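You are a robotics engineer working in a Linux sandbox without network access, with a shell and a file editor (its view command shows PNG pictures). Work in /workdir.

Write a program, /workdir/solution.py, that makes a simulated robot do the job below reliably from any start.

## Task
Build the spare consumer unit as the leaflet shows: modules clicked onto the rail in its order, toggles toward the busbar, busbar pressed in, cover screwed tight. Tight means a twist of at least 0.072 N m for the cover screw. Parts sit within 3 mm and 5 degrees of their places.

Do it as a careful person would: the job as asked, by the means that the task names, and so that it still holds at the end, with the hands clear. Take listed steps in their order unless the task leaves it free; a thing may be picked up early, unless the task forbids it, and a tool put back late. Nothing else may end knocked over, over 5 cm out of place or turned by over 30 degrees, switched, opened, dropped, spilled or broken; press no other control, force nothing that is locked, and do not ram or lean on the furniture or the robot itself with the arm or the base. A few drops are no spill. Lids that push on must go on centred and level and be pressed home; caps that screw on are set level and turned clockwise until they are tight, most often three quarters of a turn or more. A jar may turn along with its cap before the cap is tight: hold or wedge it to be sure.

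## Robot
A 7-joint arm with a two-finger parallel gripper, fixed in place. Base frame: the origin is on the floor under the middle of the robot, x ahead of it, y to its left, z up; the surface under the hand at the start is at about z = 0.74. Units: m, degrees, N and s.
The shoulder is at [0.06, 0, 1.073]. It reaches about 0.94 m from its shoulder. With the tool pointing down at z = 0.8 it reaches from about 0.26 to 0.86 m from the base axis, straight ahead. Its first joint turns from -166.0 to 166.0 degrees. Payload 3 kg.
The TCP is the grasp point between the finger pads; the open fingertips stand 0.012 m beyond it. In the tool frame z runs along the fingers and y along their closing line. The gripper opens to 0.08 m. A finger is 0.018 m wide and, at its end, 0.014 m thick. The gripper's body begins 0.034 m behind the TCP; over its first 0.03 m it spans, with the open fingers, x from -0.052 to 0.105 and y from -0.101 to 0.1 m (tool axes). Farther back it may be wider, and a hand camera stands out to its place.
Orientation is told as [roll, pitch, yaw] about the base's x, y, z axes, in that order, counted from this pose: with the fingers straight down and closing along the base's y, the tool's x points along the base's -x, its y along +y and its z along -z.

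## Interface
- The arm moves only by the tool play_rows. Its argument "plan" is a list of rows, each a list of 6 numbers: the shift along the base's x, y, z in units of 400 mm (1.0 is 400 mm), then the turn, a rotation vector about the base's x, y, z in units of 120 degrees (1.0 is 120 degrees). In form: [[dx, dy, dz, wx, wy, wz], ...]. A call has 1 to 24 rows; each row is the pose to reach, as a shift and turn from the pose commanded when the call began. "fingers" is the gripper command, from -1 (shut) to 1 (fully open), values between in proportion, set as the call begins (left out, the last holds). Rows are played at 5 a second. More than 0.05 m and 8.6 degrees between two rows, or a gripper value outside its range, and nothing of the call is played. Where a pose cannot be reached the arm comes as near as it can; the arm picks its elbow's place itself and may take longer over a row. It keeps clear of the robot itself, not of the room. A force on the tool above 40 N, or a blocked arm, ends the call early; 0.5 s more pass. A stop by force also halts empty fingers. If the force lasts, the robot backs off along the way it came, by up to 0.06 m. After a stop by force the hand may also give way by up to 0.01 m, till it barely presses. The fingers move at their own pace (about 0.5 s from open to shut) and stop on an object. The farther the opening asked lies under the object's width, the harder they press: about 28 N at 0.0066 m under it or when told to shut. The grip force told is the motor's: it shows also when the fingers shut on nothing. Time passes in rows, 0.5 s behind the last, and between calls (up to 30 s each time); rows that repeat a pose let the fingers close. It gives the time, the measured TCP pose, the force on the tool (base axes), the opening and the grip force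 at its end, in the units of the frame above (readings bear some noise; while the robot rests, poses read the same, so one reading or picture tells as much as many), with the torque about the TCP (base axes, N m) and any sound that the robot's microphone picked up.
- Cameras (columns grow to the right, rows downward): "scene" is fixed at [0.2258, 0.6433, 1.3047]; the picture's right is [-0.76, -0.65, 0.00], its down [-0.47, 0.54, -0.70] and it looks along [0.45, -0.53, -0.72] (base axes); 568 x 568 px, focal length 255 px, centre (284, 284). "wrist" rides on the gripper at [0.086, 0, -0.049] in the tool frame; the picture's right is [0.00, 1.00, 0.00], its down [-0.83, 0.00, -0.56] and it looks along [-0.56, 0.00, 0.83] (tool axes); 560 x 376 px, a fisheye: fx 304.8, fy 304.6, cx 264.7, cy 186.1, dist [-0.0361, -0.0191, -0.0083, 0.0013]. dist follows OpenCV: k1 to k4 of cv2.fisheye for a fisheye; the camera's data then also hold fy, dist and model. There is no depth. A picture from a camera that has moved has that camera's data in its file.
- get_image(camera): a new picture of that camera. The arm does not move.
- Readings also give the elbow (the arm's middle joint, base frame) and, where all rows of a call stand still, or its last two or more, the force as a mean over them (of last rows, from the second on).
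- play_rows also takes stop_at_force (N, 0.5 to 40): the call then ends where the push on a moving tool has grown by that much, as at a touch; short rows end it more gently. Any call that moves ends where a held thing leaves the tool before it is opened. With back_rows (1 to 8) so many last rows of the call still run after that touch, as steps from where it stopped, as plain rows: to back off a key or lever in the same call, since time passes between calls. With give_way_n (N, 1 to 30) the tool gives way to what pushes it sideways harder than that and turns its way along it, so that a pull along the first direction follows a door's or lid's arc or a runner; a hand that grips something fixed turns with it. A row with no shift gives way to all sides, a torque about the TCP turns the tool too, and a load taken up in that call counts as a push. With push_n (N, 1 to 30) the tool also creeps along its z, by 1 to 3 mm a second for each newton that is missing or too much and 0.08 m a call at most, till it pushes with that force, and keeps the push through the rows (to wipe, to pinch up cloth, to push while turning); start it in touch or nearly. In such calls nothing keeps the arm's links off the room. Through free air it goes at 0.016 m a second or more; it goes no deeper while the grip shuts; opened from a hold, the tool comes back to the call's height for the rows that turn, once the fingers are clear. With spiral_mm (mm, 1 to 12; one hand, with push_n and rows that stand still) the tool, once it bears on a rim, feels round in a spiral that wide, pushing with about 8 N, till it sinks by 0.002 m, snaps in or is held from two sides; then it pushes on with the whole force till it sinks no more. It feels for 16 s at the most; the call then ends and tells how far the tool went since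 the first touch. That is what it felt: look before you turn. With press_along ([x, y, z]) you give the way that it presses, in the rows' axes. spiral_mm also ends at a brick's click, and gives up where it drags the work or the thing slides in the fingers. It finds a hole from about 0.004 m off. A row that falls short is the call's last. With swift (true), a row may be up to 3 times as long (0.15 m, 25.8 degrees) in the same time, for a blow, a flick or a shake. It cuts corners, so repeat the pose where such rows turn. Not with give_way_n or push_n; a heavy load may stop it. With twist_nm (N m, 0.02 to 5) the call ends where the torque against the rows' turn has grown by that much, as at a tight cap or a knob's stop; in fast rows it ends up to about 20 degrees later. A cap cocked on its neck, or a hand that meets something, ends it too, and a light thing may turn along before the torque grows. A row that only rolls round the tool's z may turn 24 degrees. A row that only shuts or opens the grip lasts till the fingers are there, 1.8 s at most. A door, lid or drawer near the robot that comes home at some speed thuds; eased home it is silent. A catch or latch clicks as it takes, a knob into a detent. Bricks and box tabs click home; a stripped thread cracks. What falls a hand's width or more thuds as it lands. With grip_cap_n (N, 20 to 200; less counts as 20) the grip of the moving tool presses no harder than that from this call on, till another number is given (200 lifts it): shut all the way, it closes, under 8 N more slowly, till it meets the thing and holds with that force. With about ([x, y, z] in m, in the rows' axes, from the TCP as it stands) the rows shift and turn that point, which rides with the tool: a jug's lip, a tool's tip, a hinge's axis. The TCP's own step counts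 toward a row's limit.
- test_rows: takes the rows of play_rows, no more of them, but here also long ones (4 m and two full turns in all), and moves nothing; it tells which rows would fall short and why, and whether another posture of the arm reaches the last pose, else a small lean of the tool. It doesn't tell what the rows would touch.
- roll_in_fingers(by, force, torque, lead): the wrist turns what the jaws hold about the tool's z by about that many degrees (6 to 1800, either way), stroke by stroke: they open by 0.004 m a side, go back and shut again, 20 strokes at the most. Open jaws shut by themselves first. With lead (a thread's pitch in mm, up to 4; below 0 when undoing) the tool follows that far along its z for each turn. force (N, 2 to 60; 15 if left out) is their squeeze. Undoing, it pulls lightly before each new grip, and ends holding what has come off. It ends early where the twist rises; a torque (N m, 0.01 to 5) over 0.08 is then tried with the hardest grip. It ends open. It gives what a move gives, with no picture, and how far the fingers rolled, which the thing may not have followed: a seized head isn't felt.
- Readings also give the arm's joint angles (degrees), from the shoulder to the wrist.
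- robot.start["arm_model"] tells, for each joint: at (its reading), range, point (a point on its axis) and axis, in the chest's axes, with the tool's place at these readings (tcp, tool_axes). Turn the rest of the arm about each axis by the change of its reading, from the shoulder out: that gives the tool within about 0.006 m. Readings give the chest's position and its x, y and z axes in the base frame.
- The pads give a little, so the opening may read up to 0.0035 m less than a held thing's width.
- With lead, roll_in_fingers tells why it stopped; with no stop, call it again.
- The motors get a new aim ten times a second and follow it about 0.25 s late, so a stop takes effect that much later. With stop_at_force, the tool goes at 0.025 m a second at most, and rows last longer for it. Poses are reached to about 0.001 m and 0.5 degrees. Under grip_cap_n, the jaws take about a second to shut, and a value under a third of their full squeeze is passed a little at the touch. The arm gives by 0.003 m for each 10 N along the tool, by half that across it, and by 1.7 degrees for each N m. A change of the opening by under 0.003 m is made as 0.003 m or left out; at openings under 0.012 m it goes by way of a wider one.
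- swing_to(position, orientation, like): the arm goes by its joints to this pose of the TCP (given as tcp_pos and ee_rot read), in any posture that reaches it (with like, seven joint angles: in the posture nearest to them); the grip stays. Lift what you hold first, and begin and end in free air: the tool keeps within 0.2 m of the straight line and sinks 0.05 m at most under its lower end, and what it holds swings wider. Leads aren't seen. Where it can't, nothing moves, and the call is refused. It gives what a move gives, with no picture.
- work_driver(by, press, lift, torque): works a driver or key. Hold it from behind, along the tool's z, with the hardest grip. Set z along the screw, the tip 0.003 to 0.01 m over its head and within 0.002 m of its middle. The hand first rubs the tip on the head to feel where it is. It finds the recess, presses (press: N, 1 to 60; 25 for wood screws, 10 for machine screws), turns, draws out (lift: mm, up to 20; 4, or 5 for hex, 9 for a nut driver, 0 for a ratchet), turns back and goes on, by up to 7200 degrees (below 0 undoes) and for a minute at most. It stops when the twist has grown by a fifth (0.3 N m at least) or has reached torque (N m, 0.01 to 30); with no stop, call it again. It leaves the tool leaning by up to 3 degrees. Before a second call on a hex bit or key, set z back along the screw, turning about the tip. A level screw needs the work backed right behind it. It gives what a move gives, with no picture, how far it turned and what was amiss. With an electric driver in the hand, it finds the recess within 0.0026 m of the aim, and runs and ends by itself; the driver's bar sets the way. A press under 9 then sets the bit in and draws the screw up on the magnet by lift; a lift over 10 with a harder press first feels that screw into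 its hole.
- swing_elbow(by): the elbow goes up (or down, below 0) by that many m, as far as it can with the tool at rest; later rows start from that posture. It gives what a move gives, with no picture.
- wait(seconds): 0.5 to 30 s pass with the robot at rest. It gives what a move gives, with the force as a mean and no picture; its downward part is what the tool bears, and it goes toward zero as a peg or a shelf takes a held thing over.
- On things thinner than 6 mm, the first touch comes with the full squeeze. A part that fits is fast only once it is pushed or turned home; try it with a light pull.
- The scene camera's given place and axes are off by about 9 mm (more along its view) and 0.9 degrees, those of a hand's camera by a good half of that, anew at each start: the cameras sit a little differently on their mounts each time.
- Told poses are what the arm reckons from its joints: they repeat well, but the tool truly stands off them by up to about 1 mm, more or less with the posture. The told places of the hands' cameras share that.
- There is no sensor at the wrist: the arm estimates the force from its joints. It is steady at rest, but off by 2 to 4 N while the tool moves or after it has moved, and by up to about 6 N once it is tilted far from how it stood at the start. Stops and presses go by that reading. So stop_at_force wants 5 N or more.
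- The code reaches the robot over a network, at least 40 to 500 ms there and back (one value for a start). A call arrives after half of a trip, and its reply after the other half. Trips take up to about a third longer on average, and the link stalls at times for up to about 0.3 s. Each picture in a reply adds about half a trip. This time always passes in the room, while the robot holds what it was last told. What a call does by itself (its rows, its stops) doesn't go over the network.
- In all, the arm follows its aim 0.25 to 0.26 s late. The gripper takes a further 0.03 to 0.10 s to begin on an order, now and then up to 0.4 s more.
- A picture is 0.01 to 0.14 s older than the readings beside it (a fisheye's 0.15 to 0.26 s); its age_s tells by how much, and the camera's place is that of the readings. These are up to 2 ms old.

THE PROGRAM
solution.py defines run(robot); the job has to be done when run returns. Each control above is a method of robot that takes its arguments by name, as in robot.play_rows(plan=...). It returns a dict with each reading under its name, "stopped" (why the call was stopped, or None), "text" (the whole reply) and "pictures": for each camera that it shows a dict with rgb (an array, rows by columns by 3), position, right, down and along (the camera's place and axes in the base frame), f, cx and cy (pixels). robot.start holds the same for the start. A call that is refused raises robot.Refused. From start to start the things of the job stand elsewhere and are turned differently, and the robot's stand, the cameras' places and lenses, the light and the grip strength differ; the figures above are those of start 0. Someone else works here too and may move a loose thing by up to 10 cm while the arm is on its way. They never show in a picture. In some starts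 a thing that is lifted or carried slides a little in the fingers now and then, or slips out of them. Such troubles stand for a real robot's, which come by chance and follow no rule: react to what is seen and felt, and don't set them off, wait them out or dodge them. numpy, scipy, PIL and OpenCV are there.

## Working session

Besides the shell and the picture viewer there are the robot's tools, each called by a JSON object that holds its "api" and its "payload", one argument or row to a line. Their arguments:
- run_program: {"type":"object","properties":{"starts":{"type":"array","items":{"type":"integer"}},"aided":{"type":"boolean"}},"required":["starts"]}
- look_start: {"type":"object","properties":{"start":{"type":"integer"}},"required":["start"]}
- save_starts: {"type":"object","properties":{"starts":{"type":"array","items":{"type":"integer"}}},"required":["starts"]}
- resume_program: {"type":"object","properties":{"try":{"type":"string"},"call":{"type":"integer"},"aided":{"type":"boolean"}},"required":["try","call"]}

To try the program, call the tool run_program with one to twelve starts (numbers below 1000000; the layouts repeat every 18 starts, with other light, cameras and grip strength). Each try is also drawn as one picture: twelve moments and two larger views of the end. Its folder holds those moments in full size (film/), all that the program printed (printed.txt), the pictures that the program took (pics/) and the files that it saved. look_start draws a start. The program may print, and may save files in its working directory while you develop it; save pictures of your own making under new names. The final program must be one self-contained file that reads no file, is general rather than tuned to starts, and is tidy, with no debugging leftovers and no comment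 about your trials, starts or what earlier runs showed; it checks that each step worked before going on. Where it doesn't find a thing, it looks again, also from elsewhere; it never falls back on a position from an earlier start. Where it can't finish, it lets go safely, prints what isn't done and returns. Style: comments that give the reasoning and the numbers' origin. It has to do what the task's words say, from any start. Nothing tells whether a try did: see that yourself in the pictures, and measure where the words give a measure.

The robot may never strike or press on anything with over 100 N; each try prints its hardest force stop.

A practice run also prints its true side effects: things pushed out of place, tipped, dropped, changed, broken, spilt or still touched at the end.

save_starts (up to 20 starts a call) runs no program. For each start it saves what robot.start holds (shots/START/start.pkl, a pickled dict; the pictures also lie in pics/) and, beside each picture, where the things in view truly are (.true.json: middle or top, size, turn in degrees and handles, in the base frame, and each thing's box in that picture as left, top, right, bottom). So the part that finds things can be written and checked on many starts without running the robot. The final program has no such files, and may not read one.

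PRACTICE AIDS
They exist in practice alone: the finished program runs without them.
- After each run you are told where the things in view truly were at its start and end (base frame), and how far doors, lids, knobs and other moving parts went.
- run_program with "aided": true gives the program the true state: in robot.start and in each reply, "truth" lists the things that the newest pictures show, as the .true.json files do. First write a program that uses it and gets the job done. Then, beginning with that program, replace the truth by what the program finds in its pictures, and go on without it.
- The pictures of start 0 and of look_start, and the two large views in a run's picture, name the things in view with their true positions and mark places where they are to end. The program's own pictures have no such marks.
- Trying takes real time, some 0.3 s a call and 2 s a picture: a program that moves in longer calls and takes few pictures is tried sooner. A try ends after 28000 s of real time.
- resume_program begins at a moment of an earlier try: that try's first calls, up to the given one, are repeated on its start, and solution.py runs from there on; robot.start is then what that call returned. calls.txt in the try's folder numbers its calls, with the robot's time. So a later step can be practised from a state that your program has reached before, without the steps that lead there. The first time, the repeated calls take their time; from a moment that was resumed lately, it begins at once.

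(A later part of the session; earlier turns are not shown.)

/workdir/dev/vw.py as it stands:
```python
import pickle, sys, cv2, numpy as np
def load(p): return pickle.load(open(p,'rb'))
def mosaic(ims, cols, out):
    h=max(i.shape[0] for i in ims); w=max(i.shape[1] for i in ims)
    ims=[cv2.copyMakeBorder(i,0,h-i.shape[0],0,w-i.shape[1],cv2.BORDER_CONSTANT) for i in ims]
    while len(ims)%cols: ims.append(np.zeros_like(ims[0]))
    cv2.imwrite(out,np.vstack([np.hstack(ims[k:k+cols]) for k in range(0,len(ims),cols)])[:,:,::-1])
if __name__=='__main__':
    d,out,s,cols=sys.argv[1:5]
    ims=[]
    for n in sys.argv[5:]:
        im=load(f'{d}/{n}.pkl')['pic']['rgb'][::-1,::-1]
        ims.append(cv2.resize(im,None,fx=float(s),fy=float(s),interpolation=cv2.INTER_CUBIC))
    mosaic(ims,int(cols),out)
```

```bash
cd /workdir; cat src/e_plan.py
```

```text
# ---------------------------------------------------------------------------- room for the hand

class Relief:
    """The height of the highest thing over each square mm of the board frame. What is
    clear of it can also come straight down to there and leave straight up."""

    CORNER, SIZE = np.array([-0.4, -0.75]), np.array([900, 1500])

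    def __init__(self, things, frame):
        self.frame = frame
        heights = np.full(self.SIZE, BENCH, np.float32)
        boxes = [carry(inverse(frame) @ thing.pose, list(itertools.product(*hull)))
                 for thing in things for hull in thing.shape.hulls]
        for corners in sorted(boxes, key=lambda c: c[:, 2].max()):
            footprint = cv2.convexHull(np.int32((corners[:, :2] - self.CORNER)[:, ::-1] / MM * 16))
            cv2.fillConvexPoly(heights, footprint, float(corners[:, 2].max()), shift=4)
        self.widened = {0: heights}

    def widen(self, margin):
        if margin not in self.widened:
            disc = cv2.getStructuringElement(cv2.MORPH_ELLIPSE, (2 * margin + 1,) * 2)
            self.widened[margin] = cv2.dilate(self.widened[0], disc)
        return self.widened[margin]

    def under(self, points, margin=0):
        """The greatest height within a margin (mm) of each point of the board frame."""
        cells = np.clip((points[..., :2] - self.CORNER) / MM + 0.5, 0, self.SIZE - 1).astype(np.int32)
        return self.widen(margin)[cells[..., 0], cells[..., 1]]

    def clearance(self, poses, points, margin):
        """For each pose: how high over all things a cloud of points stays that rides on it."""
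        local = np.float32(inverse(self.frame) @ np.reshape(poses, (-1, 4, 4)))
        spots = np.float32(points) @ local[:, :3, :3].transpose(0, 2, 1) + local[:, None, :3, 3]
        return (spots[..., 2] - self.under(spots, margin)).min(1)


def swept(profile, ys, step):
    """Points round a profile in the tool's x and z, at each of the ys (mm)."""
    profile = np.array(profile, float)
    ring = np.vstack([np.linspace(a, b, int(np.ceil(np.linalg.norm(b - a) / step)), endpoint=False)
                      for a, b in zip(profile, np.roll(profile, -1, 0))])
    return np.array([(x, y, z) for x, z in ring for y in ys]) * MM


# The hand, from the task's figures: its tapered body, the camera's cube on its stalk, the
# box on the other side, and the wrist.
FINGERTIP = 12.3 * MM
HAND = np.vstack([
    swept([(-24, -34), (24, -34), (32, -70), (32, -104), (-32, -104), (-32, -70)], np.linspace(-101, 101, 27), 9),
    swept([(70, -52), (84, -43), (100, -52), (107, -64), (100, -85), (30, -105), (30, -85)], np.linspace(-21, 21, 6), 9),
    swept([(-53, -45), (-28, -45), (-28, -104), (-53, -104)], np.linspace(-21, 21, 6), 9),
    swept([(-48, -104), (48, -104), (55, -260), (-55, -260)], np.linspace(-45, 45, 7), 16)])
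FINGER = np.vstack([swept([(-9, 12.3), (9, 12.3), (9, -6), (-9, -6)], np.linspace(0, 14, 6), 3),
                    swept([(-10.5, -6), (10.5, -6), (10.5, -20), (-10.5, -20)], (0, 7, 14, 17, 20), 4),
                    swept([(-10.5, -20), (10.5, -20), (10.5, -36), (-10.5, -36)], (5, 12, 19, 23, 27), 4)])
# The forearm and the joints behind the wrist are taken as a row of balls.
BALL = 0.075 * unit(np.array(list(itertools.product((-1, -0.5, 0, 0.5, 1), (-1, -0.5, 0, 0.5, 1), (-1, -0.2)))))


def fingers(opening):
    one = FINGER + opening / 2 * Y
    return np.vstack([one, one * (1, -1, 1)])


def arm_ease(joints, relief, tools):
    """Joints.solve's ease, but -1 also where the forearm would meet something."""
    angles, ease = joints.solve(tools)
    points = carry(inverse(relief.frame), joints.forward(np.radians(angles))[2])
    elbow, wrist = points[:, 3], points[:, 5]
    balls = np.stack([wrist + (elbow - wrist) * part for part in (0, 0.2, 0.4)], 1)[:, :, None] + BALL
    return np.where((balls[..., 2] > relief.under(balls, 15)).all((1, 2)), ease, -1.0)


# ---------------------------------------------------------------------------- grips

# tool: the tool's pose in the part's frame; room: how far each finger stands off before it
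# shuts; cost: how much less sure the grip is than the part's best one; mounts: whether the
# part can be put in its place with it.
Grip = collections.namedtuple("Grip", "tool width room cost mounts")


def both_ways(at, down, closing, width, room, cost, mounts=False):
    """The two grips with the TCP at a point and the fingers along down (mm)."""
    return [Grip(pose(np.array(at) * MM, np.column_stack([np.cross(y, down), y, down])),
                 width * MM, room * MM, cost, mounts) for y in (closing, -closing)]


def sin_cos(degrees):
    return np.sin(np.radians(degrees)), np.cos(np.radians(degrees))


def module_grips(shape):
    """A module is longer than the jaws open, so it is mostly taken by the ends of its nose.
    Leaning fingers turn a lying module upright, or reach a far one."""
    half = float(shape.high[1] / MM)
    grips = []
    for lean in (0, 12, 24, 35, 45, 55, 65, 75, 90):
        s, c = sin_cos(lean)
        height = 44.1 + 2 + 12.3 * c + 9 * s  # the finger's lowest corner clears the shoulder
        insets = [0] * (lean < 50) + [half] * (lean > 20) + [half - 8] * (lean > 20 and half > 12)
        for side, inset in itertools.product(BOTH if lean else (1,), insets):
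            # The fingers are wider than a module, so they keep 2 mm away from its neighbour.
            grips += both_ways((0, -side * inset + 2 * (lean < 20), height), (0, side * s, -c), X, 44.8, 6,
                               0.3 * (inset == half), mounts=lean < 20)
    for lean in (0, -20, 20, -35, 35, -50, 50):  # by the nose's sides, to move it only
        s, c = sin_cos(lean)
        grips += both_ways((0, 0, 56), (s, 0, -c), Y, 2 * half, 5, 0.3)
    for side, lean in itertools.product(BOTH, (0, -20, 20)):  # lying, from notch to nose
        s, c = sin_cos(lean)
        grips += both_ways((4, -side * (half - 1), 36.6), (s, side * c, 0), Z, 62.8, 5, 0.5)
    return grips


def busbar_grips():
    """By the ends of its tab. The fingers' end faces just clear the bar, and when they lean,
    the ground that it lies on; a lean of about 45 degrees brings it from lying to upright."""
    grips = []
    for lean, side in itertools.product((0, 15, 35, 40, 45, 50, 65, 78, 90), BOTH):
        s, c = sin_cos(lean)
        x = 3.5 - 9 * c if lean > 20 else 0
        z = 17.3 + (9 * s if x - 9 * c > -4.2 else (x + 4.2) * s / c)
        grips += both_ways((side * (x - 12.3 * s), 0, z + 12.3 * c), (side * s, 0, -c), Y, 27.8, 6, 0, mounts=lean < 55)
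    # Lying, from its back to its prongs' tips, to move it only.
    for side, lean, y in itertools.product(BOTH, (0, -30, 30), (0, -27, 27, -45, 45)):
        s, c = sin_cos(lean)
        width = 16.8 if y else 25.8
        grips += both_ways((side * (3.5 - 12.3 * c - 9 * abs(s)), y - 12.3 * s, width / 2), (side * c, s, 0), Z,
                           width, 5, 1 + abs(y) / 40 + abs(lean) / 10)
    return grips


def cover_grips():
    return [grip for side, lean in itertools.product(BOTH, (0, -15, 15)) for s, c in [sin_cos(lean)]
            for grip in both_ways((46 * side, 0, 40.2 + 12.3 * c + 9 * abs(s)), (0, s, -c), X, 11.4, 8,
                                  abs(lean) / 10, mounts=True)]


class Part(Thing):
    """A loose thing with its grips and its place in the unit (board frame). It is the same
    again when turned about its z by any of spins."""

    def __init__(self, name, shape, place=None, grips=(), spins=(0,)):
        super().__init__(name, shape)
        self.place, self.grips, self.spins = place, list(grips), spins
        self.mounted, self.failures = False, collections.Counter()
        # True fits have merits from 0.35 up, false ones up to 0.1; the driver's shape is rough.
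        self.least_merit = 0.12 if shape is DRIVER else 0.2


Move = collections.namedtuple("Move", "part start grip goal final cost")


class Planner:
    """Finds the cheapest way to bring a part to its place, by one grip or by way of
    free places on the bench where it is put down and taken anew."""

    def __init__(self, joints, part, others, frame):
        self.joints, self.part, self.frame = joints, part, frame
        self.relief = Relief(others, frame)

    def costs(self, poses):
        """For each of the part's poses and each grip: its cost, or infinity."""
        relief, grips = self.relief, self.part.grips
        tools = np.reshape(poses, (-1, 1, 4, 4)) @ np.array([grip.tool for grip in grips])
        tilt = np.degrees(np.arccos(np.clip(-tools[..., 2, 2], -1, 1)))
        costs = np.where((tilt < 76) & (np.abs(tools[..., 2, 1]) < 0.4), (tilt / 50) ** 2, np.inf)
        for k, grip in enumerate(grips):
            tips = fingers(grip.width + 2 * grip.room)
            # Cloud, margin beside it (mm) and under it, and the cost of having less.
            for cloud, beside, below, cost in ((tips, 1, 0.2 * MM, np.inf), (HAND, 5, 1.5 * MM, np.inf),
                                               (tips, 5, 0, 1), (HAND, 15, 6 * MM, 1)):
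                live = np.flatnonzero(np.isfinite(costs[:, k]))
                costs[live, k] += np.where(relief.clearance(tools[live, k], cloud, beside) > below, 0, cost)
            costs[:, k] += grip.cost + 2 * self.part.failures[id(grip)]
        live = np.isfinite(costs)
        if live.any():
            parts = np.array_split(tools[live], 1 + live.sum() // 1000)
            ease = np.concatenate([arm_ease(self.joints, relief, part) for part in parts])
            costs[live] += np.where(ease > 4, np.maximum(0, 20 - ease) ** 2 / 50, np.inf)
        return costs

    def free_places(self, specks, keep_off=None):
        """Resting poses on the roomiest flat spots of board and bench that the arm reaches
        well, away from where screws may lie and from a point that is to be cleared."""
        relief, shape = self.relief, self.part.shape
        spots = grid(0.6, 0.01)
        x0, x1, y0, y1 = BENCH_TOP
        inside = np.minimum.reduce([spots[:, 0] - x0, x1 - spots[:, 0], spots[:, 1] - y0, y1 - spots[:, 1]])
        reach = np.linalg.norm((carry(self.frame, spots) - self.joints.points[0])[:, :2], axis=1)
        spots = spots[(inside > 0.05) & (reach > 0.33) & (reach < 0.74)]
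        for point, radius in [(speck, shape.radius) for speck in specks] + [(keep_off, 0.17)] * (keep_off is not None):
            spots = spots[np.linalg.norm((carry(self.frame, spots) - point)[:, :2], axis=1) > radius]
        spots[:, 2] = ground_under(carry(self.frame, spots), self.frame)
        # Roomy is far from the things that stand high, and from any step.
        cells = np.int32((spots[:, :2] - relief.CORNER) / MM).T
        heights = relief.widen(0)
        to_high, to_step = (cv2.distanceTransform(np.uint8(free), cv2.DIST_L2, 3)[cells[0], cells[1]] for free in
                            (heights < 25 * MM, relief.widen(1) == heights))
        roominess = np.where(to_step > 14, np.minimum(to_high, 130) + 2 * np.minimum(to_step, 50), -1)
        places = []
        for _ in range(16):
            best = roominess.argmax()
            if roominess[best] < 0:
                break
            roominess[np.linalg.norm(spots - spots[best], axis=1) < 0.06] = -1
            for rotation, yaw in itertools.product(shape.rests, range(0, 360, 30)):
                place = pose(spots[best]) @ turn(Z, yaw) @ lowered(shape, rotation)
                points = carry(place, shape.skin[::2])
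                level = spots[best, 2]
                if relief.under(points, 5).max() < level + MM and relief.under(points).min() > level - MM \
                        and points[:, 0].min() > x0 + 0.01 and np.abs(points[:, 1]).max() < y1 - 0.01:
                    places.append(self.frame @ place)
        return places

    def first_move(self, stops=(), park=False):
        """The first move of the cheapest way to the part's place, or None; with park, it
        has to end on one of the stops. Each putting down costs 3, each metre carried to it 2."""
        part = self.part
        starts = [part.pose @ turn(Z, spin) for spin in part.spins]
        taking = self.costs(starts)
        if not np.isfinite(taking).any():
            return None
        places = [self.frame @ part.place, *stops]
        costs = self.costs(places)
        costs[0, [not grip.mounts for grip in part.grips]] = np.inf
        away = np.array([np.linalg.norm(place[:3, 3] - starts[0][:3, 3]) for place in places])
        left = np.r_[0, np.full(len(stops), 50 if park else np.inf)]
        for _ in range(3):
            by_grip = (costs + left[:, None]).min(0)
            left = np.minimum(left, (costs + by_grip).min(1) + 3 + 2 * away)
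        left[0] = np.inf if park else 0
        total = taking[:, None] + (costs + left[:, None])
        start, place, grip = np.unravel_index(total.argmin(), total.shape)
        if np.isfinite(total.min()):
            return Move(part, starts[start], part.grips[grip], places[place], bool(place == 0), total.min())
        return None


def next_move(joints, part, things, frame, specks):
    """The next move that brings a part nearer to being mounted: of the part itself, or
    else of one of the fewest loose neighbours without which there is room to take it."""
    def planner(mover, gone=()):
        return Planner(joints, mover, [t for t in things if t is not mover and t not in gone], frame)

    def best(planner):
        direct = planner.first_move()
        if direct and direct.cost < 3:  # no way by a stop costs less
            return direct
        return planner.first_move(planner.free_places(specks))

    move = best(planner(part))
    if move:
        return move
    near = sorted((t for t in things if t is not part and isinstance(t, Part) and t.grips and not t.mounted
                   and t.shape.radius > 0.04), key=lambda t: np.linalg.norm(t.middle - part.middle))[:5]
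    for gone in itertools.chain(*(itertools.combinations(near, count) for count in (1, 2, 3, 4))):
        if best(planner(part, gone)):
            for mover in map(planner, gone):
                move = mover.first_move(mover.free_places(specks, part.middle), park=True)
                if move:
                    return move
    raise Trouble(f"there is no way to take the {part.name}")
```

```bash
cd /workdir; cat src/f_bench.py
```

```text
# ---------------------------------------------------------------------------- the bench

# The leaflet's row from right to left, which is also the order of its steps: name, units
# of width, and the paints of nose and toggle.
ROW = [("main switch", 2, "white", "red"), ("safety switch", 2, "grey", "black"),
       ("green breaker", 1, "green", "black"), ("red breaker", 1, "red", "black"),
       *[("blue breaker", 1, "blue", "black")] * 2, *[("yellow breaker", 1, "yellow", "black")] * 2,
       ("blank module", 1, "black", None)]

# Views that cover the board and the bench beside it, from sides that see between the
# modules: x and y of the target, distance, heading and dip.
SURVEY = [(-0.08, -0.36, 0.3, 0, 80), (-0.1, -0.18, 0.3, 0, 85), (-0.12, 0, 0.28, 0, 85),
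          (-0.1, 0.16, 0.28, 0, 85), (-0.04, 0.3, 0.3, 0, 80), (-0.02, 0.38, 0.3, 40, 70),
          (0.03, 0.27, 0.27, 90, 65), (-0.16, 0.05, 0.25, 90, 70), (-0.16, -0.2, 0.25, -70, 70),
          (0.1, -0.3, 0.25, -70, 80), (0.16, -0.07, 0.35, 0, 50)]


class Bench:
    """What is known of the things on the bench, and the looking that finds it out."""

    def __init__(self, arm):
        self.arm, self.mount = arm, Mount()
        picture = arm.robot.start["pictures"]["wrist"]
        self.camera = inverse(arm.pose) @ View(picture, arm.pose, arm.opening, self.mount).told
        self.base, self.board = Thing("base", BASE), Thing("board", BOARD)
        self.leaflet = Thing("leaflet", LEAFLET)
        self.modules, edge = [], -5.5 * PITCH
        for name, units, nose, toggle in ROW:
            shape = module_shape(units, nose, toggle)
            self.modules.append(Part(name, shape, shift(0, edge + units * PITCH / 2, SEAT), module_grips(shape)))
            edge += units * PITCH
        self.busbar = Part("busbar", BUSBAR, shift(-0.0355, PITCH / 2, 0.0418), busbar_grips(), spins=(0, 180))
        self.cover = Part("cover", COVER, shift(z=POST_TOP - 0.0337), cover_grips(), spins=(0, 180))
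        self.driver = Part("screwdriver", DRIVER)
        # Large and coloured things first: each that is found rules out guesses for the rest.
        self.loose = [self.cover, self.driver, *self.modules[2:8], *self.modules[:2], self.modules[8], self.busbar]
        self.specks = []
        self.held, self.in_hand = None, None

    def things(self, *but):
        """All that has a known place outside the hand."""
        return [t for t in (self.base, self.board, self.leaflet, *self.loose)
                if t.pose is not None and t is not self.held and t not in but]

    @property
    def frame(self):
        return self.base.pose

    @property
    def heading(self):
        return bearing(self.frame[:3, 0])

    def at(self, x=0.0, y=0.0, z=0.0):
        """A point of the board frame."""
        return carry(self.frame, (x, y, z))

    def cloud(self):
        """Points on all that rides on the tool."""
        load = [carry(self.in_hand, self.held.shape.skin[::2])] if self.held else []
        return np.vstack([HAND, fingers(self.arm.opening), *load])

    def travel(self, goal):
        """Goes to a pose by the lowest route that is clear and within reach. Low, because
        a thing that slips from the fingers should not fall far."""
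        arm = self.arm
        if self.frame is None:
            return arm.move(*arm.route(goal, 0), step=0.045)
        relief, cloud = Relief(self.things(), self.frame), self.cloud()
        # What has not been found yet may stand as high as a module on its end.
        lowest = 0.12 if any(part.pose is None for part in self.loose) else 0.06
        # Only a goal near the gap in the last joint's range may be reached from either side.
        ways = (False, True)[:1 + (abs(arm.joints.roll_for(goal) - arm.joints.limits[6].mean()) > 150)]
        if abs(arm.reply["joint angles"][2]) > 50:  # the elbow has swung out
            arm.call("swing_elbow", by=0.3)
        for other_way, height in itertools.product(ways, lowest + np.array([0, 3, 6, 9, 13, 18, 25]) / 100):
            route = arm.route(goal, self.frame[2, 3] + height, other_way)
            across = [route[0]] + [m for a, b in zip(route, route[1:-1]) for m in arm.line(a, b, 0.02)]
            if relief.clearance(across, cloud, 8).min() > 0.012 and arm.reaches(route):
                return arm.move(*route, step=0.03 if self.held else 0.045)
        raise NoWay("the arm has no clear way there")

    def snap(self):
        picture = self.arm.listen(self.arm.robot.get_image(camera="wrist"))["pictures"]["wrist"]
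        return View(picture, self.arm.pose, self.arm.opening, self.mount)

    def tool_to_see(self, target, distance, yaw, dip):
        """The tool's pose from which the camera looks at the target along a heading,
        dipped by so many degrees under the horizontal."""
        own_dip = np.degrees(np.arcsin(self.camera[2, 2]))
        tool = tool_pose((0, 0, 0), yaw, dip - own_dip)
        camera = tool @ self.camera
        return pose(target - distance * camera[:3, 2] - camera[:3, 3]) @ tool

    def look(self, target, distance, yaw, dip):
        """A picture from as near to the asked side as the arm has room and reaches with ease."""
        wishes = sorted(itertools.product((0, -15, 15, -30, 30, -50, 50, -75, 75, -110, 110, -145, 145),
                                          (0, -8, -16, -24, -32), (0, 30, 70)),
                        key=lambda w: abs(w[0]) + 2 * abs(w[1]) + w[2])
        tools = np.array([self.tool_to_see(target, distance + far * MM, yaw + a, max(40, dip + b))
                          for a, b, far in wishes])
        if self.frame is None:
            ease = self.arm.joints.solve(tools)[1]
        else:
            relief = Relief(self.things(), self.frame)
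            ease = np.where(relief.clearance(tools, self.cloud(), 15) > 0.015,
                            arm_ease(self.arm.joints, relief, tools), -1)
        for _ in range(4):
            best = np.argmax(np.minimum(ease, 10))
            if ease[best] < 2:
                break
            try:
                self.travel(tools[best])
                return self.snap()
            except NoWay:
                ease[[abs(a - wishes[best][0]) < 25 for a, _, _ in wishes]] = -1
        raise NoWay("the arm has no room to look")

    def find_board(self):
        """Looks down from high up, first where the hand stands and then further round."""
        ahead = bearing(self.arm.pose[:3, 3])
        for swing in (0, 35, -35, -70, 70, -105, 105):
            azimuth = np.clip(ahead + swing, -120, 120)
            base = find_base(self.look(carry(turn(Z, azimuth), (0.6, 0, 0.75)), 0.42, azimuth, 72))
            if base:
                self.base.pose = base.pose
                return
        raise Trouble("the unit's base is nowhere to be seen")

    def calibrate(self):
        """The base is fixed, so views of it from all round tell both where it is and how
        the camera sits: turning the hand shows the offset across the tool, tilting it the
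        offset along the tool. Each view differs little enough from the last to be matched."""
        sightings = []
        for yaw, dip, distance in ((0, 80, 0.27), (0, 48, 0.24), (45, 66, 0.24), (90, 56, 0.22),
                                   (100, 88, 0.24), (150, 80, 0.25), (-60, 60, 0.24)):
            view = self.look(self.at(z=0.02), distance, self.heading + yaw, dip)
            # First the base alone is laid into the new picture; its edges found there
            # are then within the joint fit's reach.
            seen = self.base.placed(self.frame)
            slide(seen, [view], (), grid(0.012, 0.001, *view.pose[:3, :2].T))
            fit([seen], [view], reaches=(5, 4, 3, 2, 1.5))
            sightings.append((view, inverse(view.pose) @ seen.pose))
            self._solve_mount(sightings)
        views = [view for view, _ in sightings]
        if fit([self.base], views, reaches=(2, 1.5, 1.5), give=LEVEL, mount=self.mount) < 0.5:
            raise Trouble("the pictures of the base don't agree")
        # The base's lit faces tell how the camera renders white.
        whites = np.vstack([view.sample(view.rgb, view.project(points[paints == "white"]))
                            for view in views for points, paints in [view.faces(self.base, ())]])
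        whites = whites[whites.max(1) < 248]
        self.mount.white = np.median(whites / whites[:, 1:2], 0) * np.percentile(whites[:, 1], 80)
        self.board.pose = self.frame
        return views

    def _solve_mount(self, sightings):
        corners = np.array(list(itertools.product(*zip(BASE.low, BASE.high))))

        def misses(x):
            self.mount.error = x[:6]
            self.base.pose = pose(x[6:9]) @ turn(Z, x[9])
            apart = [carry(view.pose @ seen, corners) - carry(self.frame, corners) for view, seen in sightings]
            return np.r_[np.ravel(apart) / MM, x[:6] / MOUNT_SPREAD]

        start = np.r_[self.mount.error, self.frame[:3, 3], self.heading]
        misses(least_squares(misses, start, loss="soft_l1", x_scale="jac").x)

    def survey(self):
        return [self.look(self.at(x, y), distance, self.heading + yaw, dip) for x, y, distance, yaw, dip in SURVEY]

    def get_to_know(self):
        """Finds the board, calibrates the camera and finds all that lies about."""
        self.find_board()
        close = self.calibrate()
        views = self.survey()
        # The long board fixes the heading better than the base alone can.
        fit([self.base, self.board], close + views, reaches=(5, 4, 3, 2, 1.5, 1.5), give=LEVEL, mount=self.mount)
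        self.leaflet.pose = find_leaflet(views, self.things(), self.frame)[1]
        self.seek(views, (-0.28, 0.2, -0.52, 0.52))
        self.specks = find_specks(views + close, self.things(), self.frame, (-0.24, 0.16, -0.52, 0.52))

    def seek(self, views, area):
        """Tries to find in these views whatever has no known place."""
        plan = Plan(views, self.frame, area, 0.003)
        for part in self.loose:
            if part.pose is None:
                merit, where = find(part, plan, self.things())
                if merit > part.least_merit:
                    part.pose = where

    def review(self, views):
        """Checks the loose things that the views show well; gives those that are gone."""
        gone = []
        for part in self.loose:
            if part.pose is None or part.mounted or part is self.held:
                continue
            others = self.things(part)
            points = carry(part.pose, part.shape.skin[::3])
            if max(view.sees(points, others).mean() for view in views) > 0.7:
                trial = part.placed(part.pose)
                if measure(trial, views, others, self.frame) < part.least_merit:
                    gone.append(part)
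                elif gap(trial.pose, part.pose)[0] > 2 * MM:
                    part.pose = trial.pose
        return gone

    def search(self, part, last_seen):
        """Looks for a part that isn't where it was: round that spot first, then everywhere."""
        part.pose = None
        x, y, _ = carry(inverse(self.frame), last_seen)
        for attempt in range(3):
            if attempt == 0:
                area = (x - 0.17, x + 0.17, y - 0.17, y + 0.17)
                views = [self.look(self.at(x + dx, y + dy), 0.28, self.heading + yaw, 78) for dx, dy, yaw in
                         ((-0.05, 0, 0), (0, -0.06, -60), (0.04, 0, 0), (0, 0.06, 70))]
            else:
                area = (-0.26, 0.3, -0.61, 0.61)
                views = self.survey() + [self.look(self.at(dx, 0.48 * side), 0.3, self.heading + 50 * side * attempt, 70)
                                         for side in BOTH for dx in (-0.12, 0.08)]
            for other in self.review(views):
                other.pose = None
            self.seek(views, area)
            if part.pose is not None:
                return
        raise Trouble(f"the {part.name} is nowhere to be seen")

    def locate(self, part, yaw):
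        """Makes sure of a part and its neighbours in a fresh view, which it gives."""
        for _ in range(3):
            if part.pose is None:
                self.search(part, self.at())
            view = self.look(part.middle, 0.23, yaw, 72)
            for missed in self.review([view]):
                if missed.pose is not None:
                    self.search(missed, missed.middle)
                    view = None
            if view:
                return view
        raise Trouble(f"the things round the {part.name} are unclear")
```

```bash
cd /workdir; cat src/g_hand.py src/h_job.py
```

```text
# ---------------------------------------------------------------------------- taking and putting

TOUCH = 6        # N; the force reading drifts by up to 4 N while the arm moves
# How far a held thing may be off in the tool's frame: the pads centre it and square it up.
HELD = np.array([0.004, 0.0003, 0.004, 0.01, 0.1, 0.01])


def squared_up(in_hand, planned):
    """A part's pose in the tool's frame once the pads have centred it and turned its faces
    parallel to them, which leaves only its shifts along them and its turn between them."""
    error = in_hand @ inverse(planned)
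    return shift(error[0, 3], 0, error[2, 3]) @ turn(Y, np.degrees(rotation_between(planned, in_hand)[1])) @ planned


class Hand:
    """Takes parts, carries them and puts them down."""

    def __init__(self, bench):
        self.bench, self.arm = bench, bench.arm
        self.move, self.seen = None, None

    def tool_for(self, where):
        """The tool's pose that puts the held part there."""
        return where @ inverse(self.bench.in_hand)

    @property
    def held_pose(self):
        return self.arm.pose @ self.bench.in_hand

    def holds(self):
        """The pads give by up to 3.5 mm."""
        return -3.5 * MM < self.arm.opening - self.move.grip.width < 2 * MM

    def check_hold(self):
        if not self.holds():
            raise Trouble(f"the {self.bench.held.name} is not in the fingers")

    def feel(self, goal, force=TOUCH, step=0.003):
        """Goes toward a pose until the tool touches something; tells whether it did."""
        stopped = self.arm.play(self.arm.line(self.arm.aim, goal, step), stop_at_force=force)
        self.arm.aim = self.arm.pose
        if self.bench.held:
            self.check_hold()
        return bool(stopped)

    def rise(self, height):
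        self.arm.move(shift(z=height) @ self.arm.aim, step=0.015)

    def fetch(self, part):
        """Ends with the part in a grip in which it can be mounted."""
        bench, mover, view = self.bench, part, None
        for _ in range(20):
            if view is None:
                view = bench.locate(mover, bearing(part.middle) if part.pose is not None else bench.heading)
            move = next_move(self.arm.joints, part, bench.things(), bench.frame, bench.specks)
            if move.part is not mover:
                mover, view = move.part, None
            elif self.take(move, view):
                if move.final:
                    return
                self.put(move.goal)
                mover, view = part, None
        raise Trouble(f"the {part.name} can't be brought into a good grip")

    def take(self, move, view):
        """Takes the part, unless a last look from just above shows that the plan is stale."""
        bench, arm, part, grip = self.bench, self.arm, move.part, move.grip
        part.pose, self.move = move.start, move
        arm.grip(grip.width + 2 * grip.room)
        bench.travel(shift(z=0.05) @ part.pose @ grip.tool)
        if measure(part, [view, bench.snap()], bench.things(part), bench.frame) < part.least_merit:
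            raise Trouble(f"the {part.name} has moved")
        metres, degrees = gap(part.pose, move.start)
        if metres > 3 * MM or degrees > 4:
            return False
        tool = part.pose @ grip.tool
        arm.move(shift(z=0.04) @ tool)
        if self.feel(tool, TOUCH + 2, 0.005):
            raise Trouble(f"the fingers met something on their way to the {part.name}")
        arm.settle(tool)
        arm.grip(0)
        if not self.holds():
            raise Trouble(f"the fingers missed the {part.name}")
        bench.held, bench.in_hand = part, inverse(arm.pose) @ part.pose
        bench.in_hand = squared_up(bench.in_hand, inverse(grip.tool))
        self.seen = self.sighting(bench.in_hand)
        if self.seen is None:
            self.let_go()
            raise Trouble(f"the {part.name} isn't in the fingers as planned")
        self.rise(0.03)
        self.check_hold()
        return True

    def sighting(self, guess):
        """The held part's pose in the tool's frame as a new picture shows it, or None."""
        bench = self.bench
        view, others, tool = bench.snap(), bench.things(), self.arm.pose
        fits = []
        for tilt in (0, 0, -6, 6, -14, 14, -25, 25):
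            trial = bench.held.placed(tool @ turn(Y, tilt) @ guess)
            if fits:  # it isn't where it was
                slide(trial, [view], others, grid(0.012, 0.001, tool[:3, 0], tool[:3, 2]))
            share = fit([trial], [view], others, (8, 6, 4, 3, 2, 2), HELD, tool[:3, :3])
            fits.append((share, inverse(tool) @ trial.pose))
            if fits[0][0] > 0.5:
                break
        merit, seen = max(fits, key=lambda f: f[0])
        self.merit = merit
        return seen if merit > 0.3 else None

    def inspect(self):
        """Looks whether the part has slid in the fingers. From so near, a fit is off by up to
        2 mm along the line of sight, but by the same each time: only its change counts."""
        bench = self.bench
        self.check_hold()
        seen = self.sighting(self.seen)
        if seen is None:
            raise Trouble(f"it is unclear how the {bench.held.name} sits in the fingers")
        corners = np.array(list(itertools.product(*zip(bench.held.shape.low, bench.held.shape.high))))
        self.slid = np.linalg.norm(carry(seen, corners) - carry(self.seen, corners), axis=1).mean()
        if self.slid > 1.5 * MM:
            bench.in_hand, self.seen = seen @ inverse(self.seen) @ bench.in_hand, seen

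    def press(self, most):
        """Presses straight down from a touch until something snaps, then eases off. The arm
        springs sideways under load, so the aim gives way to the side force that this makes."""
        arm = self.arm
        snaps, zero = arm.heard["snap"], arm.force
        for depth in [4, 2.5] + [1.5] * 10:
            aside = np.clip((arm.force - zero)[:2], -5, 5) * 0.2 * MM
            arm.play([shift(*aside, -depth * MM) @ arm.aim] * 2)
            if arm.heard["snap"] > snaps or arm.force[2] > most:
                break
        arm.play([arm.pose] * 2)
        return arm.heard["snap"] > snaps

    def poke(self, point, yaw, most):
        """Presses on a point from above with the shut fingers; tells whether that made a snap."""
        tool = tool_pose(point + FINGERTIP * Z, yaw)
        self.arm.grip(0)
        self.bench.travel(shift(z=0.02) @ tool)
        if not self.feel(shift(z=-0.004) @ tool, step=0.002):
            raise Trouble("the fingers found nothing to press on")
        snapped = self.press(most)
        self.rise(0.02)
        return snapped

    def let_go(self):
        part = self.bench.held
        part.pose = self.held_pose
        self.arm.grip(self.move.grip.width + 2 * self.move.grip.room)
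        self.bench.held = None
        self.rise(0.05)

    def put(self, where, inspect=True):
        """Sets the held part down on a free place."""
        self.bench.travel(shift(z=0.03) @ self.tool_for(where))
        if inspect:
            self.inspect()
        tool = self.tool_for(where)
        self.arm.move(shift(z=0.028) @ tool)
        self.feel(shift(z=-0.005) @ tool)
        self.let_go()

    def free(self):
        """After trouble: ends with empty fingers well above the bench. A part that is still
        held is set down; one that has slipped out is looked for."""
        bench, arm, move = self.bench, self.arm, self.move
        arm.aim = arm.pose
        if move:
            move.part.failures[id(move.grip)] += 1
        if bench.held and self.holds():
            planner = Planner(arm.joints, bench.held, bench.things(), bench.frame)
            places = [move.start] + planner.free_places(bench.specks)
            costs = planner.costs(places)[:, [grip is move.grip for grip in bench.held.grips]]
            try:
                self.put(places[costs.argmin()], inspect=False)
            except Trouble:
                arm.aim = arm.pose
                if bench.held and self.holds():
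                    self.feel(shift(z=bench.frame[2, 3] + BENCH - arm.pose[2, 3]) @ arm.pose, step=0.005)
                    self.let_go()
        lost, last_seen = bench.held, bench.held and bench.held.placed(self.held_pose).middle
        bench.held = self.move = None
        if move and not lost and arm.opening < move.grip.width + move.grip.room:
            arm.grip(move.grip.width + 2 * move.grip.room)
        arm.play(arm.line(arm.aim, shift(z=max(0, bench.frame[2, 3] + 0.14 - arm.aim[2, 3])) @ arm.aim, 0.015))
        arm.aim = arm.pose
        if lost:
            bench.search(lost, last_seen)


# ---------------------------------------------------------------------------- the job

class Job:
    """The leaflet's steps."""

    def __init__(self, hand):
        self.hand, self.bench, self.arm = hand, hand.bench, hand.arm
        self.snapped_at = [np.zeros(3)]

    def place(self, part, x=0.0, y=0.0, z=0.0):
        """A part's place, shifted by so many mm. A clicked module is drawn to its true place,
        which shows by how much the arm's reckoning is off there."""
        off = np.median(self.snapped_at, 0) * (1, 1, 0)
        return self.bench.frame @ pose(off + np.array([x, y, z]) * MM) @ part.place

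    def height_over_place(self):
        return (self.hand.held_pose[2, 3] - self.place(self.bench.held)[2, 3]) / MM

    def attempt(self, step, *arguments):
        """Tries a step until it has worked; after trouble the hand is freed and looks anew."""
        for tries_left in reversed(range(6)):
            try:
                return step(*arguments)
            except Trouble:
                self.hand.free()
                if not tries_left:
                    raise

    def mount_module(self, module):
        hand, bench, arm = self.hand, self.bench, self.arm

        def tool(*offset):
            return hand.tool_for(self.place(module, *offset))

        hand.fetch(module)
        pops = arm.heard["pop"]
        bench.travel(tool(0, 3, 80))
        hand.inspect()
        # Brushing a neighbour pops it off the rail. So the module comes down 3 mm beside it,
        # closes up just above the rail's end stops, and tries from the far side inward.
        arm.move(tool(0, 3, 78))
        if hand.feel(tool(0, 3, 14), step=0.005):
            raise Trouble(f"the {module.name} met something on its way to the rail")
        first = 0.4 if module is bench.modules[-1] else 1.0
        for x, y in ((0, 0), (0, -0.6), (-1, 0), (1, 0), (0, -1.2), (0, 0.8), (-1, -0.8), (1, -0.8), (-2, 0), (2, 0)):
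            arm.settle(tool(x, first + y, 13))
            hand.feel(tool(x, first + y, -3), step=0.002)
            if self.height_over_place() < 3.5 and hand.press(30):
                break
        else:
            raise Trouble(f"the {module.name} doesn't click onto the rail")
        self.snapped_at.append((inverse(bench.frame) @ hand.held_pose)[:3, 3] - module.place[:3, 3])
        hand.let_go()
        module.pose, module.mounted = bench.frame @ module.place, True
        if arm.heard["pop"] > pops:
            self.press_modules()

    def press_modules(self):
        """Presses on each mounted module, for one of them has been heard to pop off."""
        for module in reversed(self.bench.modules):
            if module.mounted:
                # Clear of the toggle; the shut fingers are 18 mm wide along the rail.
                self.hand.poke(carry(self.place(module), (0.009, 0, 0.068)), self.bench.heading + 90, 28)

    def mount_busbar(self):
        hand, bench, arm, busbar = self.hand, self.bench, self.arm, self.bench.busbar

        def tool(*offset):
            return hand.tool_for(self.place(busbar, *offset))

        hand.fetch(busbar)
        bench.travel(tool(0, 0, 42))
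        hand.inspect()
        arm.move(tool(0, 0, 14))
        # The prongs have 0.7 mm to spare in the modules' slot, and are 8.8 mm long.
        for x in (0, -0.8, 0.8, -1.6, 1.6, -2.4, 2.4, -3.2, 3.2):
            arm.settle(tool(x, 0, 12))
            hand.feel(tool(x, 0, -2), step=0.002)
            if self.height_over_place() < 6:
                break
        else:
            raise Trouble("the busbar's prongs don't find their slot")
        snaps = arm.heard["snap"]
        hand.let_go()
        busbar.pose = self.place(busbar)
        hand.poke(carry(busbar.pose, (0, 0, 0.0258)), bench.heading, 35)
        if arm.heard["snap"] == snaps:
            raise Trouble("the busbar doesn't snap in")
        busbar.mounted = True

    def mount_cover(self):
        hand, bench, arm, cover = self.hand, self.bench, self.arm, self.bench.cover

        def tool(*offset):
            return hand.tool_for(self.place(cover, *offset))

        hand.fetch(cover)
        bench.travel(tool(0, 0, 58))
        hand.inspect()
        arm.move(tool(0, 0, 56))
        hand.feel(tool(0, 0, 10), step=0.004)
        bench.snap()
        for x, y in sorted(itertools.product((0, -0.7, 0.7, -1.4, 1.4), repeat=2), key=lambda o: np.hypot(*o)):
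            arm.settle(tool(x, y, 9))
            hand.feel(tool(x, y, -4), step=0.002)
            if self.height_over_place() < 3:
                break
        else:
            raise Trouble("the cover doesn't go on")
        hand.press(20)
        hand.let_go()
        cover.mounted = True
```

```bash
cd /workdir; cat dev/hooks.py dev/t5.py dev/t8.py dev/off.py
```

```text
# ---- development hooks
import pickle, time
_count = [0]
_B = [None]
def _saving_snap(self):
    _B[0] = self
    r = self.arm.listen(self.arm.robot.get_image(camera="wrist")); picture = r["pictures"]["wrist"]
    if r.get('heard'): log('heard in get_image', r['heard'])
    _count[0] += 1
    p = {k: v for k, v in picture.items() if k != 'rgb'}
    p['jpg'] = cv2.imencode('.jpg', np.asarray(picture['rgb']), [cv2.IMWRITE_JPEG_QUALITY, 98, cv2.IMWRITE_JPEG_SAMPLING_FACTOR, cv2.IMWRITE_JPEG_SAMPLING_FACTOR_444])[1]
    pickle.dump(dict(pic=p, tool=self.arm.pose, opening=self.arm.opening, mount=self.mount.error, white=self.mount.white, base=self.base.pose,
                     clock=self.arm.reply['clock'], leaflet=self.leaflet.pose, specks=self.specks,
                     held=self.held and self.loose.index(self.held), in_hand=self.in_hand,
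                     things=[(t.name, t.pose, t.mounted) for t in self.loose]), open(f'v{_count[0]:03d}.pkl', 'wb'))
    view = View(picture, self.arm.pose, self.arm.opening, self.mount); view.number = _count[0]
    return view
Bench.snap = _saving_snap
_logf = open('log.txt', 'w')
def log(*a):
    b = _B[0]
    print(f"[{b.arm.reply['clock']:.0f}s v{_count[0]}]" if b else '', *a, file=_logf, flush=True)
def tell(p, shape=None):
    if p is None: return 'none'
    l = inverse(_B[0].frame) @ p; m = (carry(l, shape.middle) if shape else l[:3, 3]) * 1000
    return f"({m[0]:.1f},{m[1]:.1f},{m[2]:.1f}) up{np.round(l[2,:3],2).tolist()} yaw{bearing(l[:3,0] if abs(l[2,0])<.7 else l[:3,1]):.1f}"
def telltool(p):
    t = inverse(_B[0].frame) @ p
    return f"({t[0,3]*1e3:.1f},{t[1,3]*1e3:.1f},{t[2,3]*1e3:.1f}) y{wrap(tool_yaw(t)):.0f} p{np.degrees(np.arcsin(t[2,0])):.0f}"
def wrapf(owner, name, after):
    f = getattr(owner, name) if owner else globals()[name]
    def g(*a, **k):
        try: r = f(*a, **k)
        except Trouble as e:
            log(name, 'TROUBLE', e); raise
        after(r, *a, **k); return r
    setattr(owner, name, g) if owner else globals().__setitem__(name, g)
def _mv(m, *a):
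    log('move', m.part.name, tell(m.start, m.part.shape), telltool(m.start @ m.grip.tool), '->', tell(m.goal, m.part.shape), telltool(m.goal @ m.grip.tool), f'w{m.grip.width*1e3:.0f} cost {m.cost:.1f}', 'FINAL' * m.final)
wrapf(None, 'next_move', _mv)
wrapf(None, 'find', lambda r, t, *a: log('find', t.name, round(r[0], 2), tell(r[1], t.shape)))
_measure = measure
def measure(t, views, *a):
    r = _measure(t, views, *a)
    if len(views) <= 2 and (len(views) == 2 or r < 0.3): log('  measure', t.name, len(views), round(r, 2), tell(t.pose, t.shape))
    return r
wrapf(Bench, 'review', lambda r, *a: r and log('gone', [t.name for t in r]))
wrapf(Hand, 'take', lambda r, h, *a: log('take', r, 'w', h.arm.opening))
wrapf(Hand, 'feel', lambda r, h, *a, **k: log('  feel', r, tell(h.held_pose) if h.bench.held else telltool(h.arm.pose), 'F', h.arm.force))
_inspect = Hand.inspect
def _ins(h, *a, **k):
    old = h.bench.in_hand
    try: return _inspect(h, *a, **k)
    finally:
        d = h.bench.in_hand @ inverse(old)
        log('inspect', round(getattr(h, 'merit', 0), 2), 'slid', round(getattr(h,'slid',0)*1e3,1), np.round(d[:3, 3] * 1e3, 1), np.round(np.degrees(rotation_between(old, h.bench.in_hand)), 1))
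Hand.inspect = _ins
def _play(r, arm, *a, **k):
    extra = [l for l in arm.reply['text'].split('\n') if not l.startswith(('clock','tcp_pos','ee_rot','force:','ft_torque','gripper_width','finger_force','joint','elbow','chest','mean force')) and 'as much as was asked' not in l and not l.startswith('stops so far')]
    if extra: log('    !', ' / '.join(extra)[:300], 'F', arm.force, 'w', arm.opening, 'q', arm.reply['joint angles'] if 'snap' not in extra[0] else '')
wrapf(Arm, 'play', _play)
wrapf(Arm, 'call', _play)
wrapf(Arm, 'move', lambda *a, **k: None)
wrapf(Hand, 'sighting', lambda r, h, g: r is not None and log('  sighting', round(h.merit, 2), np.round((r @ inverse(h.bench.in_hand))[:3, 3] * 1e3, 1), np.round(np.degrees(rotation_between(h.bench.in_hand, r)), 1)))
wrapf(Hand, 'press', lambda r, h, *a: log('  press', r, tell(h.held_pose) if h.bench.held else telltool(h.arm.pose), 'F', h.arm.force))
def resume(robot, run, n):
    """state of an earlier try at its picture n"""
    start = robot.start
    robot.start = {**pickle.load(open(f"/workdir/shots/{int(run.split('start')[1]) % 18}/start.pkl", 'rb'))}
    arm = Arm(robot); b = Bench(arm); robot.start = start; arm._note(start); arm.aim = arm.pose
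    d = pickle.load(open(f'/workdir/runs/{run}/v{n:03d}.pkl', 'rb'))
    b.mount.error = d['mount']; b.mount.white = d['white']; b.base.pose = b.board.pose = d['base']; b.leaflet.pose = d['leaflet']
    for t, (nm, p, m) in zip(b.loose, d['things']): t.pose, t.mounted = p, m
    b.specks = d['specks']; _B[0] = b
    return arm, b, Hand(b)
def _reaches(self, goals):
    try: t = self.robot.test_rows(plan=self._rows(goals))["text"]
    except self.robot.Refused as e: t = 'refused ' + str(e)
    if 'every row is in reach' not in t: log('    test', telltool(goals[-1]), t[:200].replace('\n', ' / '), np.round(self.reply['joint angles']).tolist())
    return 'every row is in reach' in t
Arm.reaches = _reaches
wrapf(Hand, 'free', lambda *a: log('freed'))
wrapf(Bench, 'travel', lambda r, b, *a: (abs(b.arm.reply['joint angles'][4]) > 90 or abs(b.arm.reply['joint angles'][2]) > 60) and log('    posture', np.round(b.arm.reply['joint angles']).tolist()))
for _n in ('mount_module', 'mount_busbar', 'mount_cover'): wrapf(Job, _n, lambda *a: None)


def run(robot):
    arm = Arm(robot); b = Bench(arm); hand = Hand(b); job = Job(hand)
    try:
        b.get_to_know()
        log('mount', (b.mount.error*1000).round(1), 'base', b.frame[:3,3].round(4), round(b.heading,2), 'leaflet', tell(b.leaflet.pose), 'specks', [np.round(carry(inverse(b.frame), s)*1e3).tolist() for s in b.specks])
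        for m in b.modules:
            job.attempt(job.mount_module, m)
            log('MOUNTED', m.name)
        b.look(b.at(z=.05), .25, b.heading, 70)
        job.attempt(job.mount_busbar); log('MOUNTED busbar')
        b.look(b.at(z=.05), .25, b.heading, 70)
        job.attempt(job.mount_cover); log('MOUNTED cover')
        b.look(b.at(z=.05), .25, b.heading, 70)
    except Trouble as e:
        print('TROUBLE', e)
    print(sum(m.mounted for m in b.loose), 'mounted', 'cpu', round(time.process_time()), 'clock', arm.reply['clock'])
    import resource; print('MB', resource.getrusage(resource.RUSAGE_SELF).ru_maxrss // 1000)


def run(robot):
    arm, b, hand = resume(robot, '013_start9', 29)
    def tool(a, e=0.0, z=0.0005): return pose(b.at(0, POST_Y, 0.072 + FINGERTIP + z)) @ turn(Z, b.heading + a) @ shift(y=e) @ tool_pose((0, 0, 0), 90)
    OPEN = 0.013 / 0.04 - 1
    for z, e, cap in ((2.5, 0, 200), (3.5, 0, 200), (4.5, 0, 200), (5.5, 0, 200), (6.5, 0, 200), (2.5, 0, 20)):
        arm.play([arm.aim], fingers=OPEN, grip_cap_n=cap); arm.aim = arm.pose
        arm.settle(tool(0, z=z * MM, e=e * MM)); arm.grip(0); p0, f0, w, g = arm.pose, arm.force, arm.opening, arm.reply['finger_force']; out = []
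        for k in range(12):
            s = arm.play([shift(z=-0.002) @ arm.aim] * 3)
            d, f = (p0 - arm.pose)[2, 3] / MM, (arm.force - f0)[2]
            out.append(f"{d:.1f}:{f:.0f}")
            if s or d > 1.2 or f > 30: break
        print(z, e, telltool(p0), w, g, *out, s or '')
        arm.play([arm.pose] * 2)
    arm.play([arm.aim], fingers=OPEN); arm.aim = arm.pose
    hand.rise(0.02)
"""offline access to the library and to saved views"""
import glob, pickle, sys, time
exec(''.join(open(f).read() for f in sorted(glob.glob('/workdir/src/[a-z]_*.py'))))
from vw import mosaic
def loadv(path, mount=None):
    d = pickle.load(open(path, 'rb')); p = dict(d['pic']); p['rgb'] = cv2.imdecode(p['jpg'], 1)
    if mount is None: mount = Mount(); mount.error = d['mount']
    v = View(p, d['tool'], d['opening'], mount); v.d = d; v.raw = p['rgb']; return v
def draw(v, things, sc=1.5, others=(), crop=None, color=(255,0,255)):
    im = cv2.resize(v.raw, None, fx=sc, fy=sc, interpolation=cv2.INTER_CUBIC); U=[]
    for t in things:
        if t.pose is None: continue
        uv = v.outline(t, [o for o in (*others,*things) if o is not t and o.pose is not None])[1]; U.append(uv)
        for u in (uv+.5)*sc-.5: cv2.circle(im,(int(u[0]*16),int(u[1]*16)),9,color,-1,cv2.LINE_AA,4)
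    if crop and U and len(U:=np.vstack(U)):
        a=np.maximum(U.min(0)-crop,0)*sc; b=(U.max(0)+crop)*sc; im=im[int(a[1]):int(b[1]),int(a[0]):int(b[0])]
    return np.ascontiguousarray(im[::-1, ::-1])

def loadrun(k, first=-17, last=None):
    fs = sorted(glob.glob(f'/workdir/data/{k}/v*.pkl'))
    d = pickle.load(open(fs[-1], 'rb')); m = Mount(); m.error = d['mount']
    return [loadv(f, m) for f in fs[first:last]], d['base']

def setwhite(views, B):
    base = Thing('base', BASE, B); w = []
    for v in views:
        px, pa = v.faces(base, ()); w.append(v.sample(v.rgb, v.project(px[pa == 'white'])))
    w = np.vstack(w); w = w[w.max(1) < 248]
    views[0].mount.white = np.median(w / w[:, 1:2], 0) * np.percentile(w[:, 1], 80)
def tell(t, B):
    if t.pose is None: return 'none'
    l = inverse(B) @ t.pose; m = carry(l, t.shape.middle) * 1000
    return f"({m[0]:.1f},{m[1]:.1f},{m[2]:.1f}) up{np.round(l[2,:3],2).tolist()} yaw{bearing(l[:3,0] if abs(l[2,0])<.7 else l[:3,1]):.0f}"

S={n:module_shape(*a) for n,a in dict(red=(1,'red','black'),green=(1,'green','black'),blue=(1,'blue','black'),yellow=(1,'yellow','black'),main=(2,'white','red'),safety=(2,'grey','black'),blank=(1,'black',None)).items()}
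S.update(cover=COVER,driver=DRIVER,busbar=BUSBAR,base=BASE,board=BOARD,leaflet=LEAFLET,screw=SCREW)
def loadworld(k):
    views,B=loadrun(k,-17,None); th,e,w=pickle.load(open(f'/workdir/data/things{k}.pkl','rb'))
    views[0].mount.error=e; views[0].mount.white=w
    return views,[Thing(n,S[n],p) for n,p in th],th[0][1]
def joints(k): return Joints(pickle.load(open(f'/workdir/shots/{k}/start.pkl','rb')))
def tellmove(m,B,shape):
    if m is None: return None
    def one(p):
        t=inverse(B)@p@m.grip.tool
        return f"{tell(Thing('',shape,p),B)} tool yaw {wrap(tool_yaw(t)):.0f} pitch {np.degrees(np.arcsin(t[2,0])):.0f}"
    return f"{one(m.start)} -> {one(m.goal)} w{m.grip.width*1000:.0f} {'FINAL' if m.final else ''}"

class FakeArm:
    def __init__(s,k=0):
        s.robot=type('R',(),{})(); s.robot.start=pickle.load(open(f'/workdir/shots/{k}/start.pkl','rb'))
        s.joints=Joints(s.robot.start); s.pose=s.aim=read_pose(s.robot.start); s.opening=.08; s.reply=s.robot.start
def loadstate(run,n):
    """bench as it was at picture n of a run, and the picture"""
    k=int(run.split('start')[1])%18
    d=pickle.load(open(f'/workdir/runs/{run}/v{n:03d}.pkl','rb'))
    b=Bench(FakeArm(k)); b.mount.error=d['mount']; b.mount.white=d['white']; b.base.pose=b.board.pose=d['base']; b.leaflet.pose=d['leaflet']
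    for t,(nm,p,m) in zip(b.loose,d['things']): t.pose,t.mounted=p,m
    b.specks=d['specks']; b.in_hand=d['in_hand']; b.arm.pose=b.arm.aim=d['tool']; b.arm.opening=d['opening']
    if d['held'] is not None: b.held=b.loose[d['held']]
    return b,loadv(f'/workdir/runs/{run}/v{n:03d}.pkl',b.mount)
```

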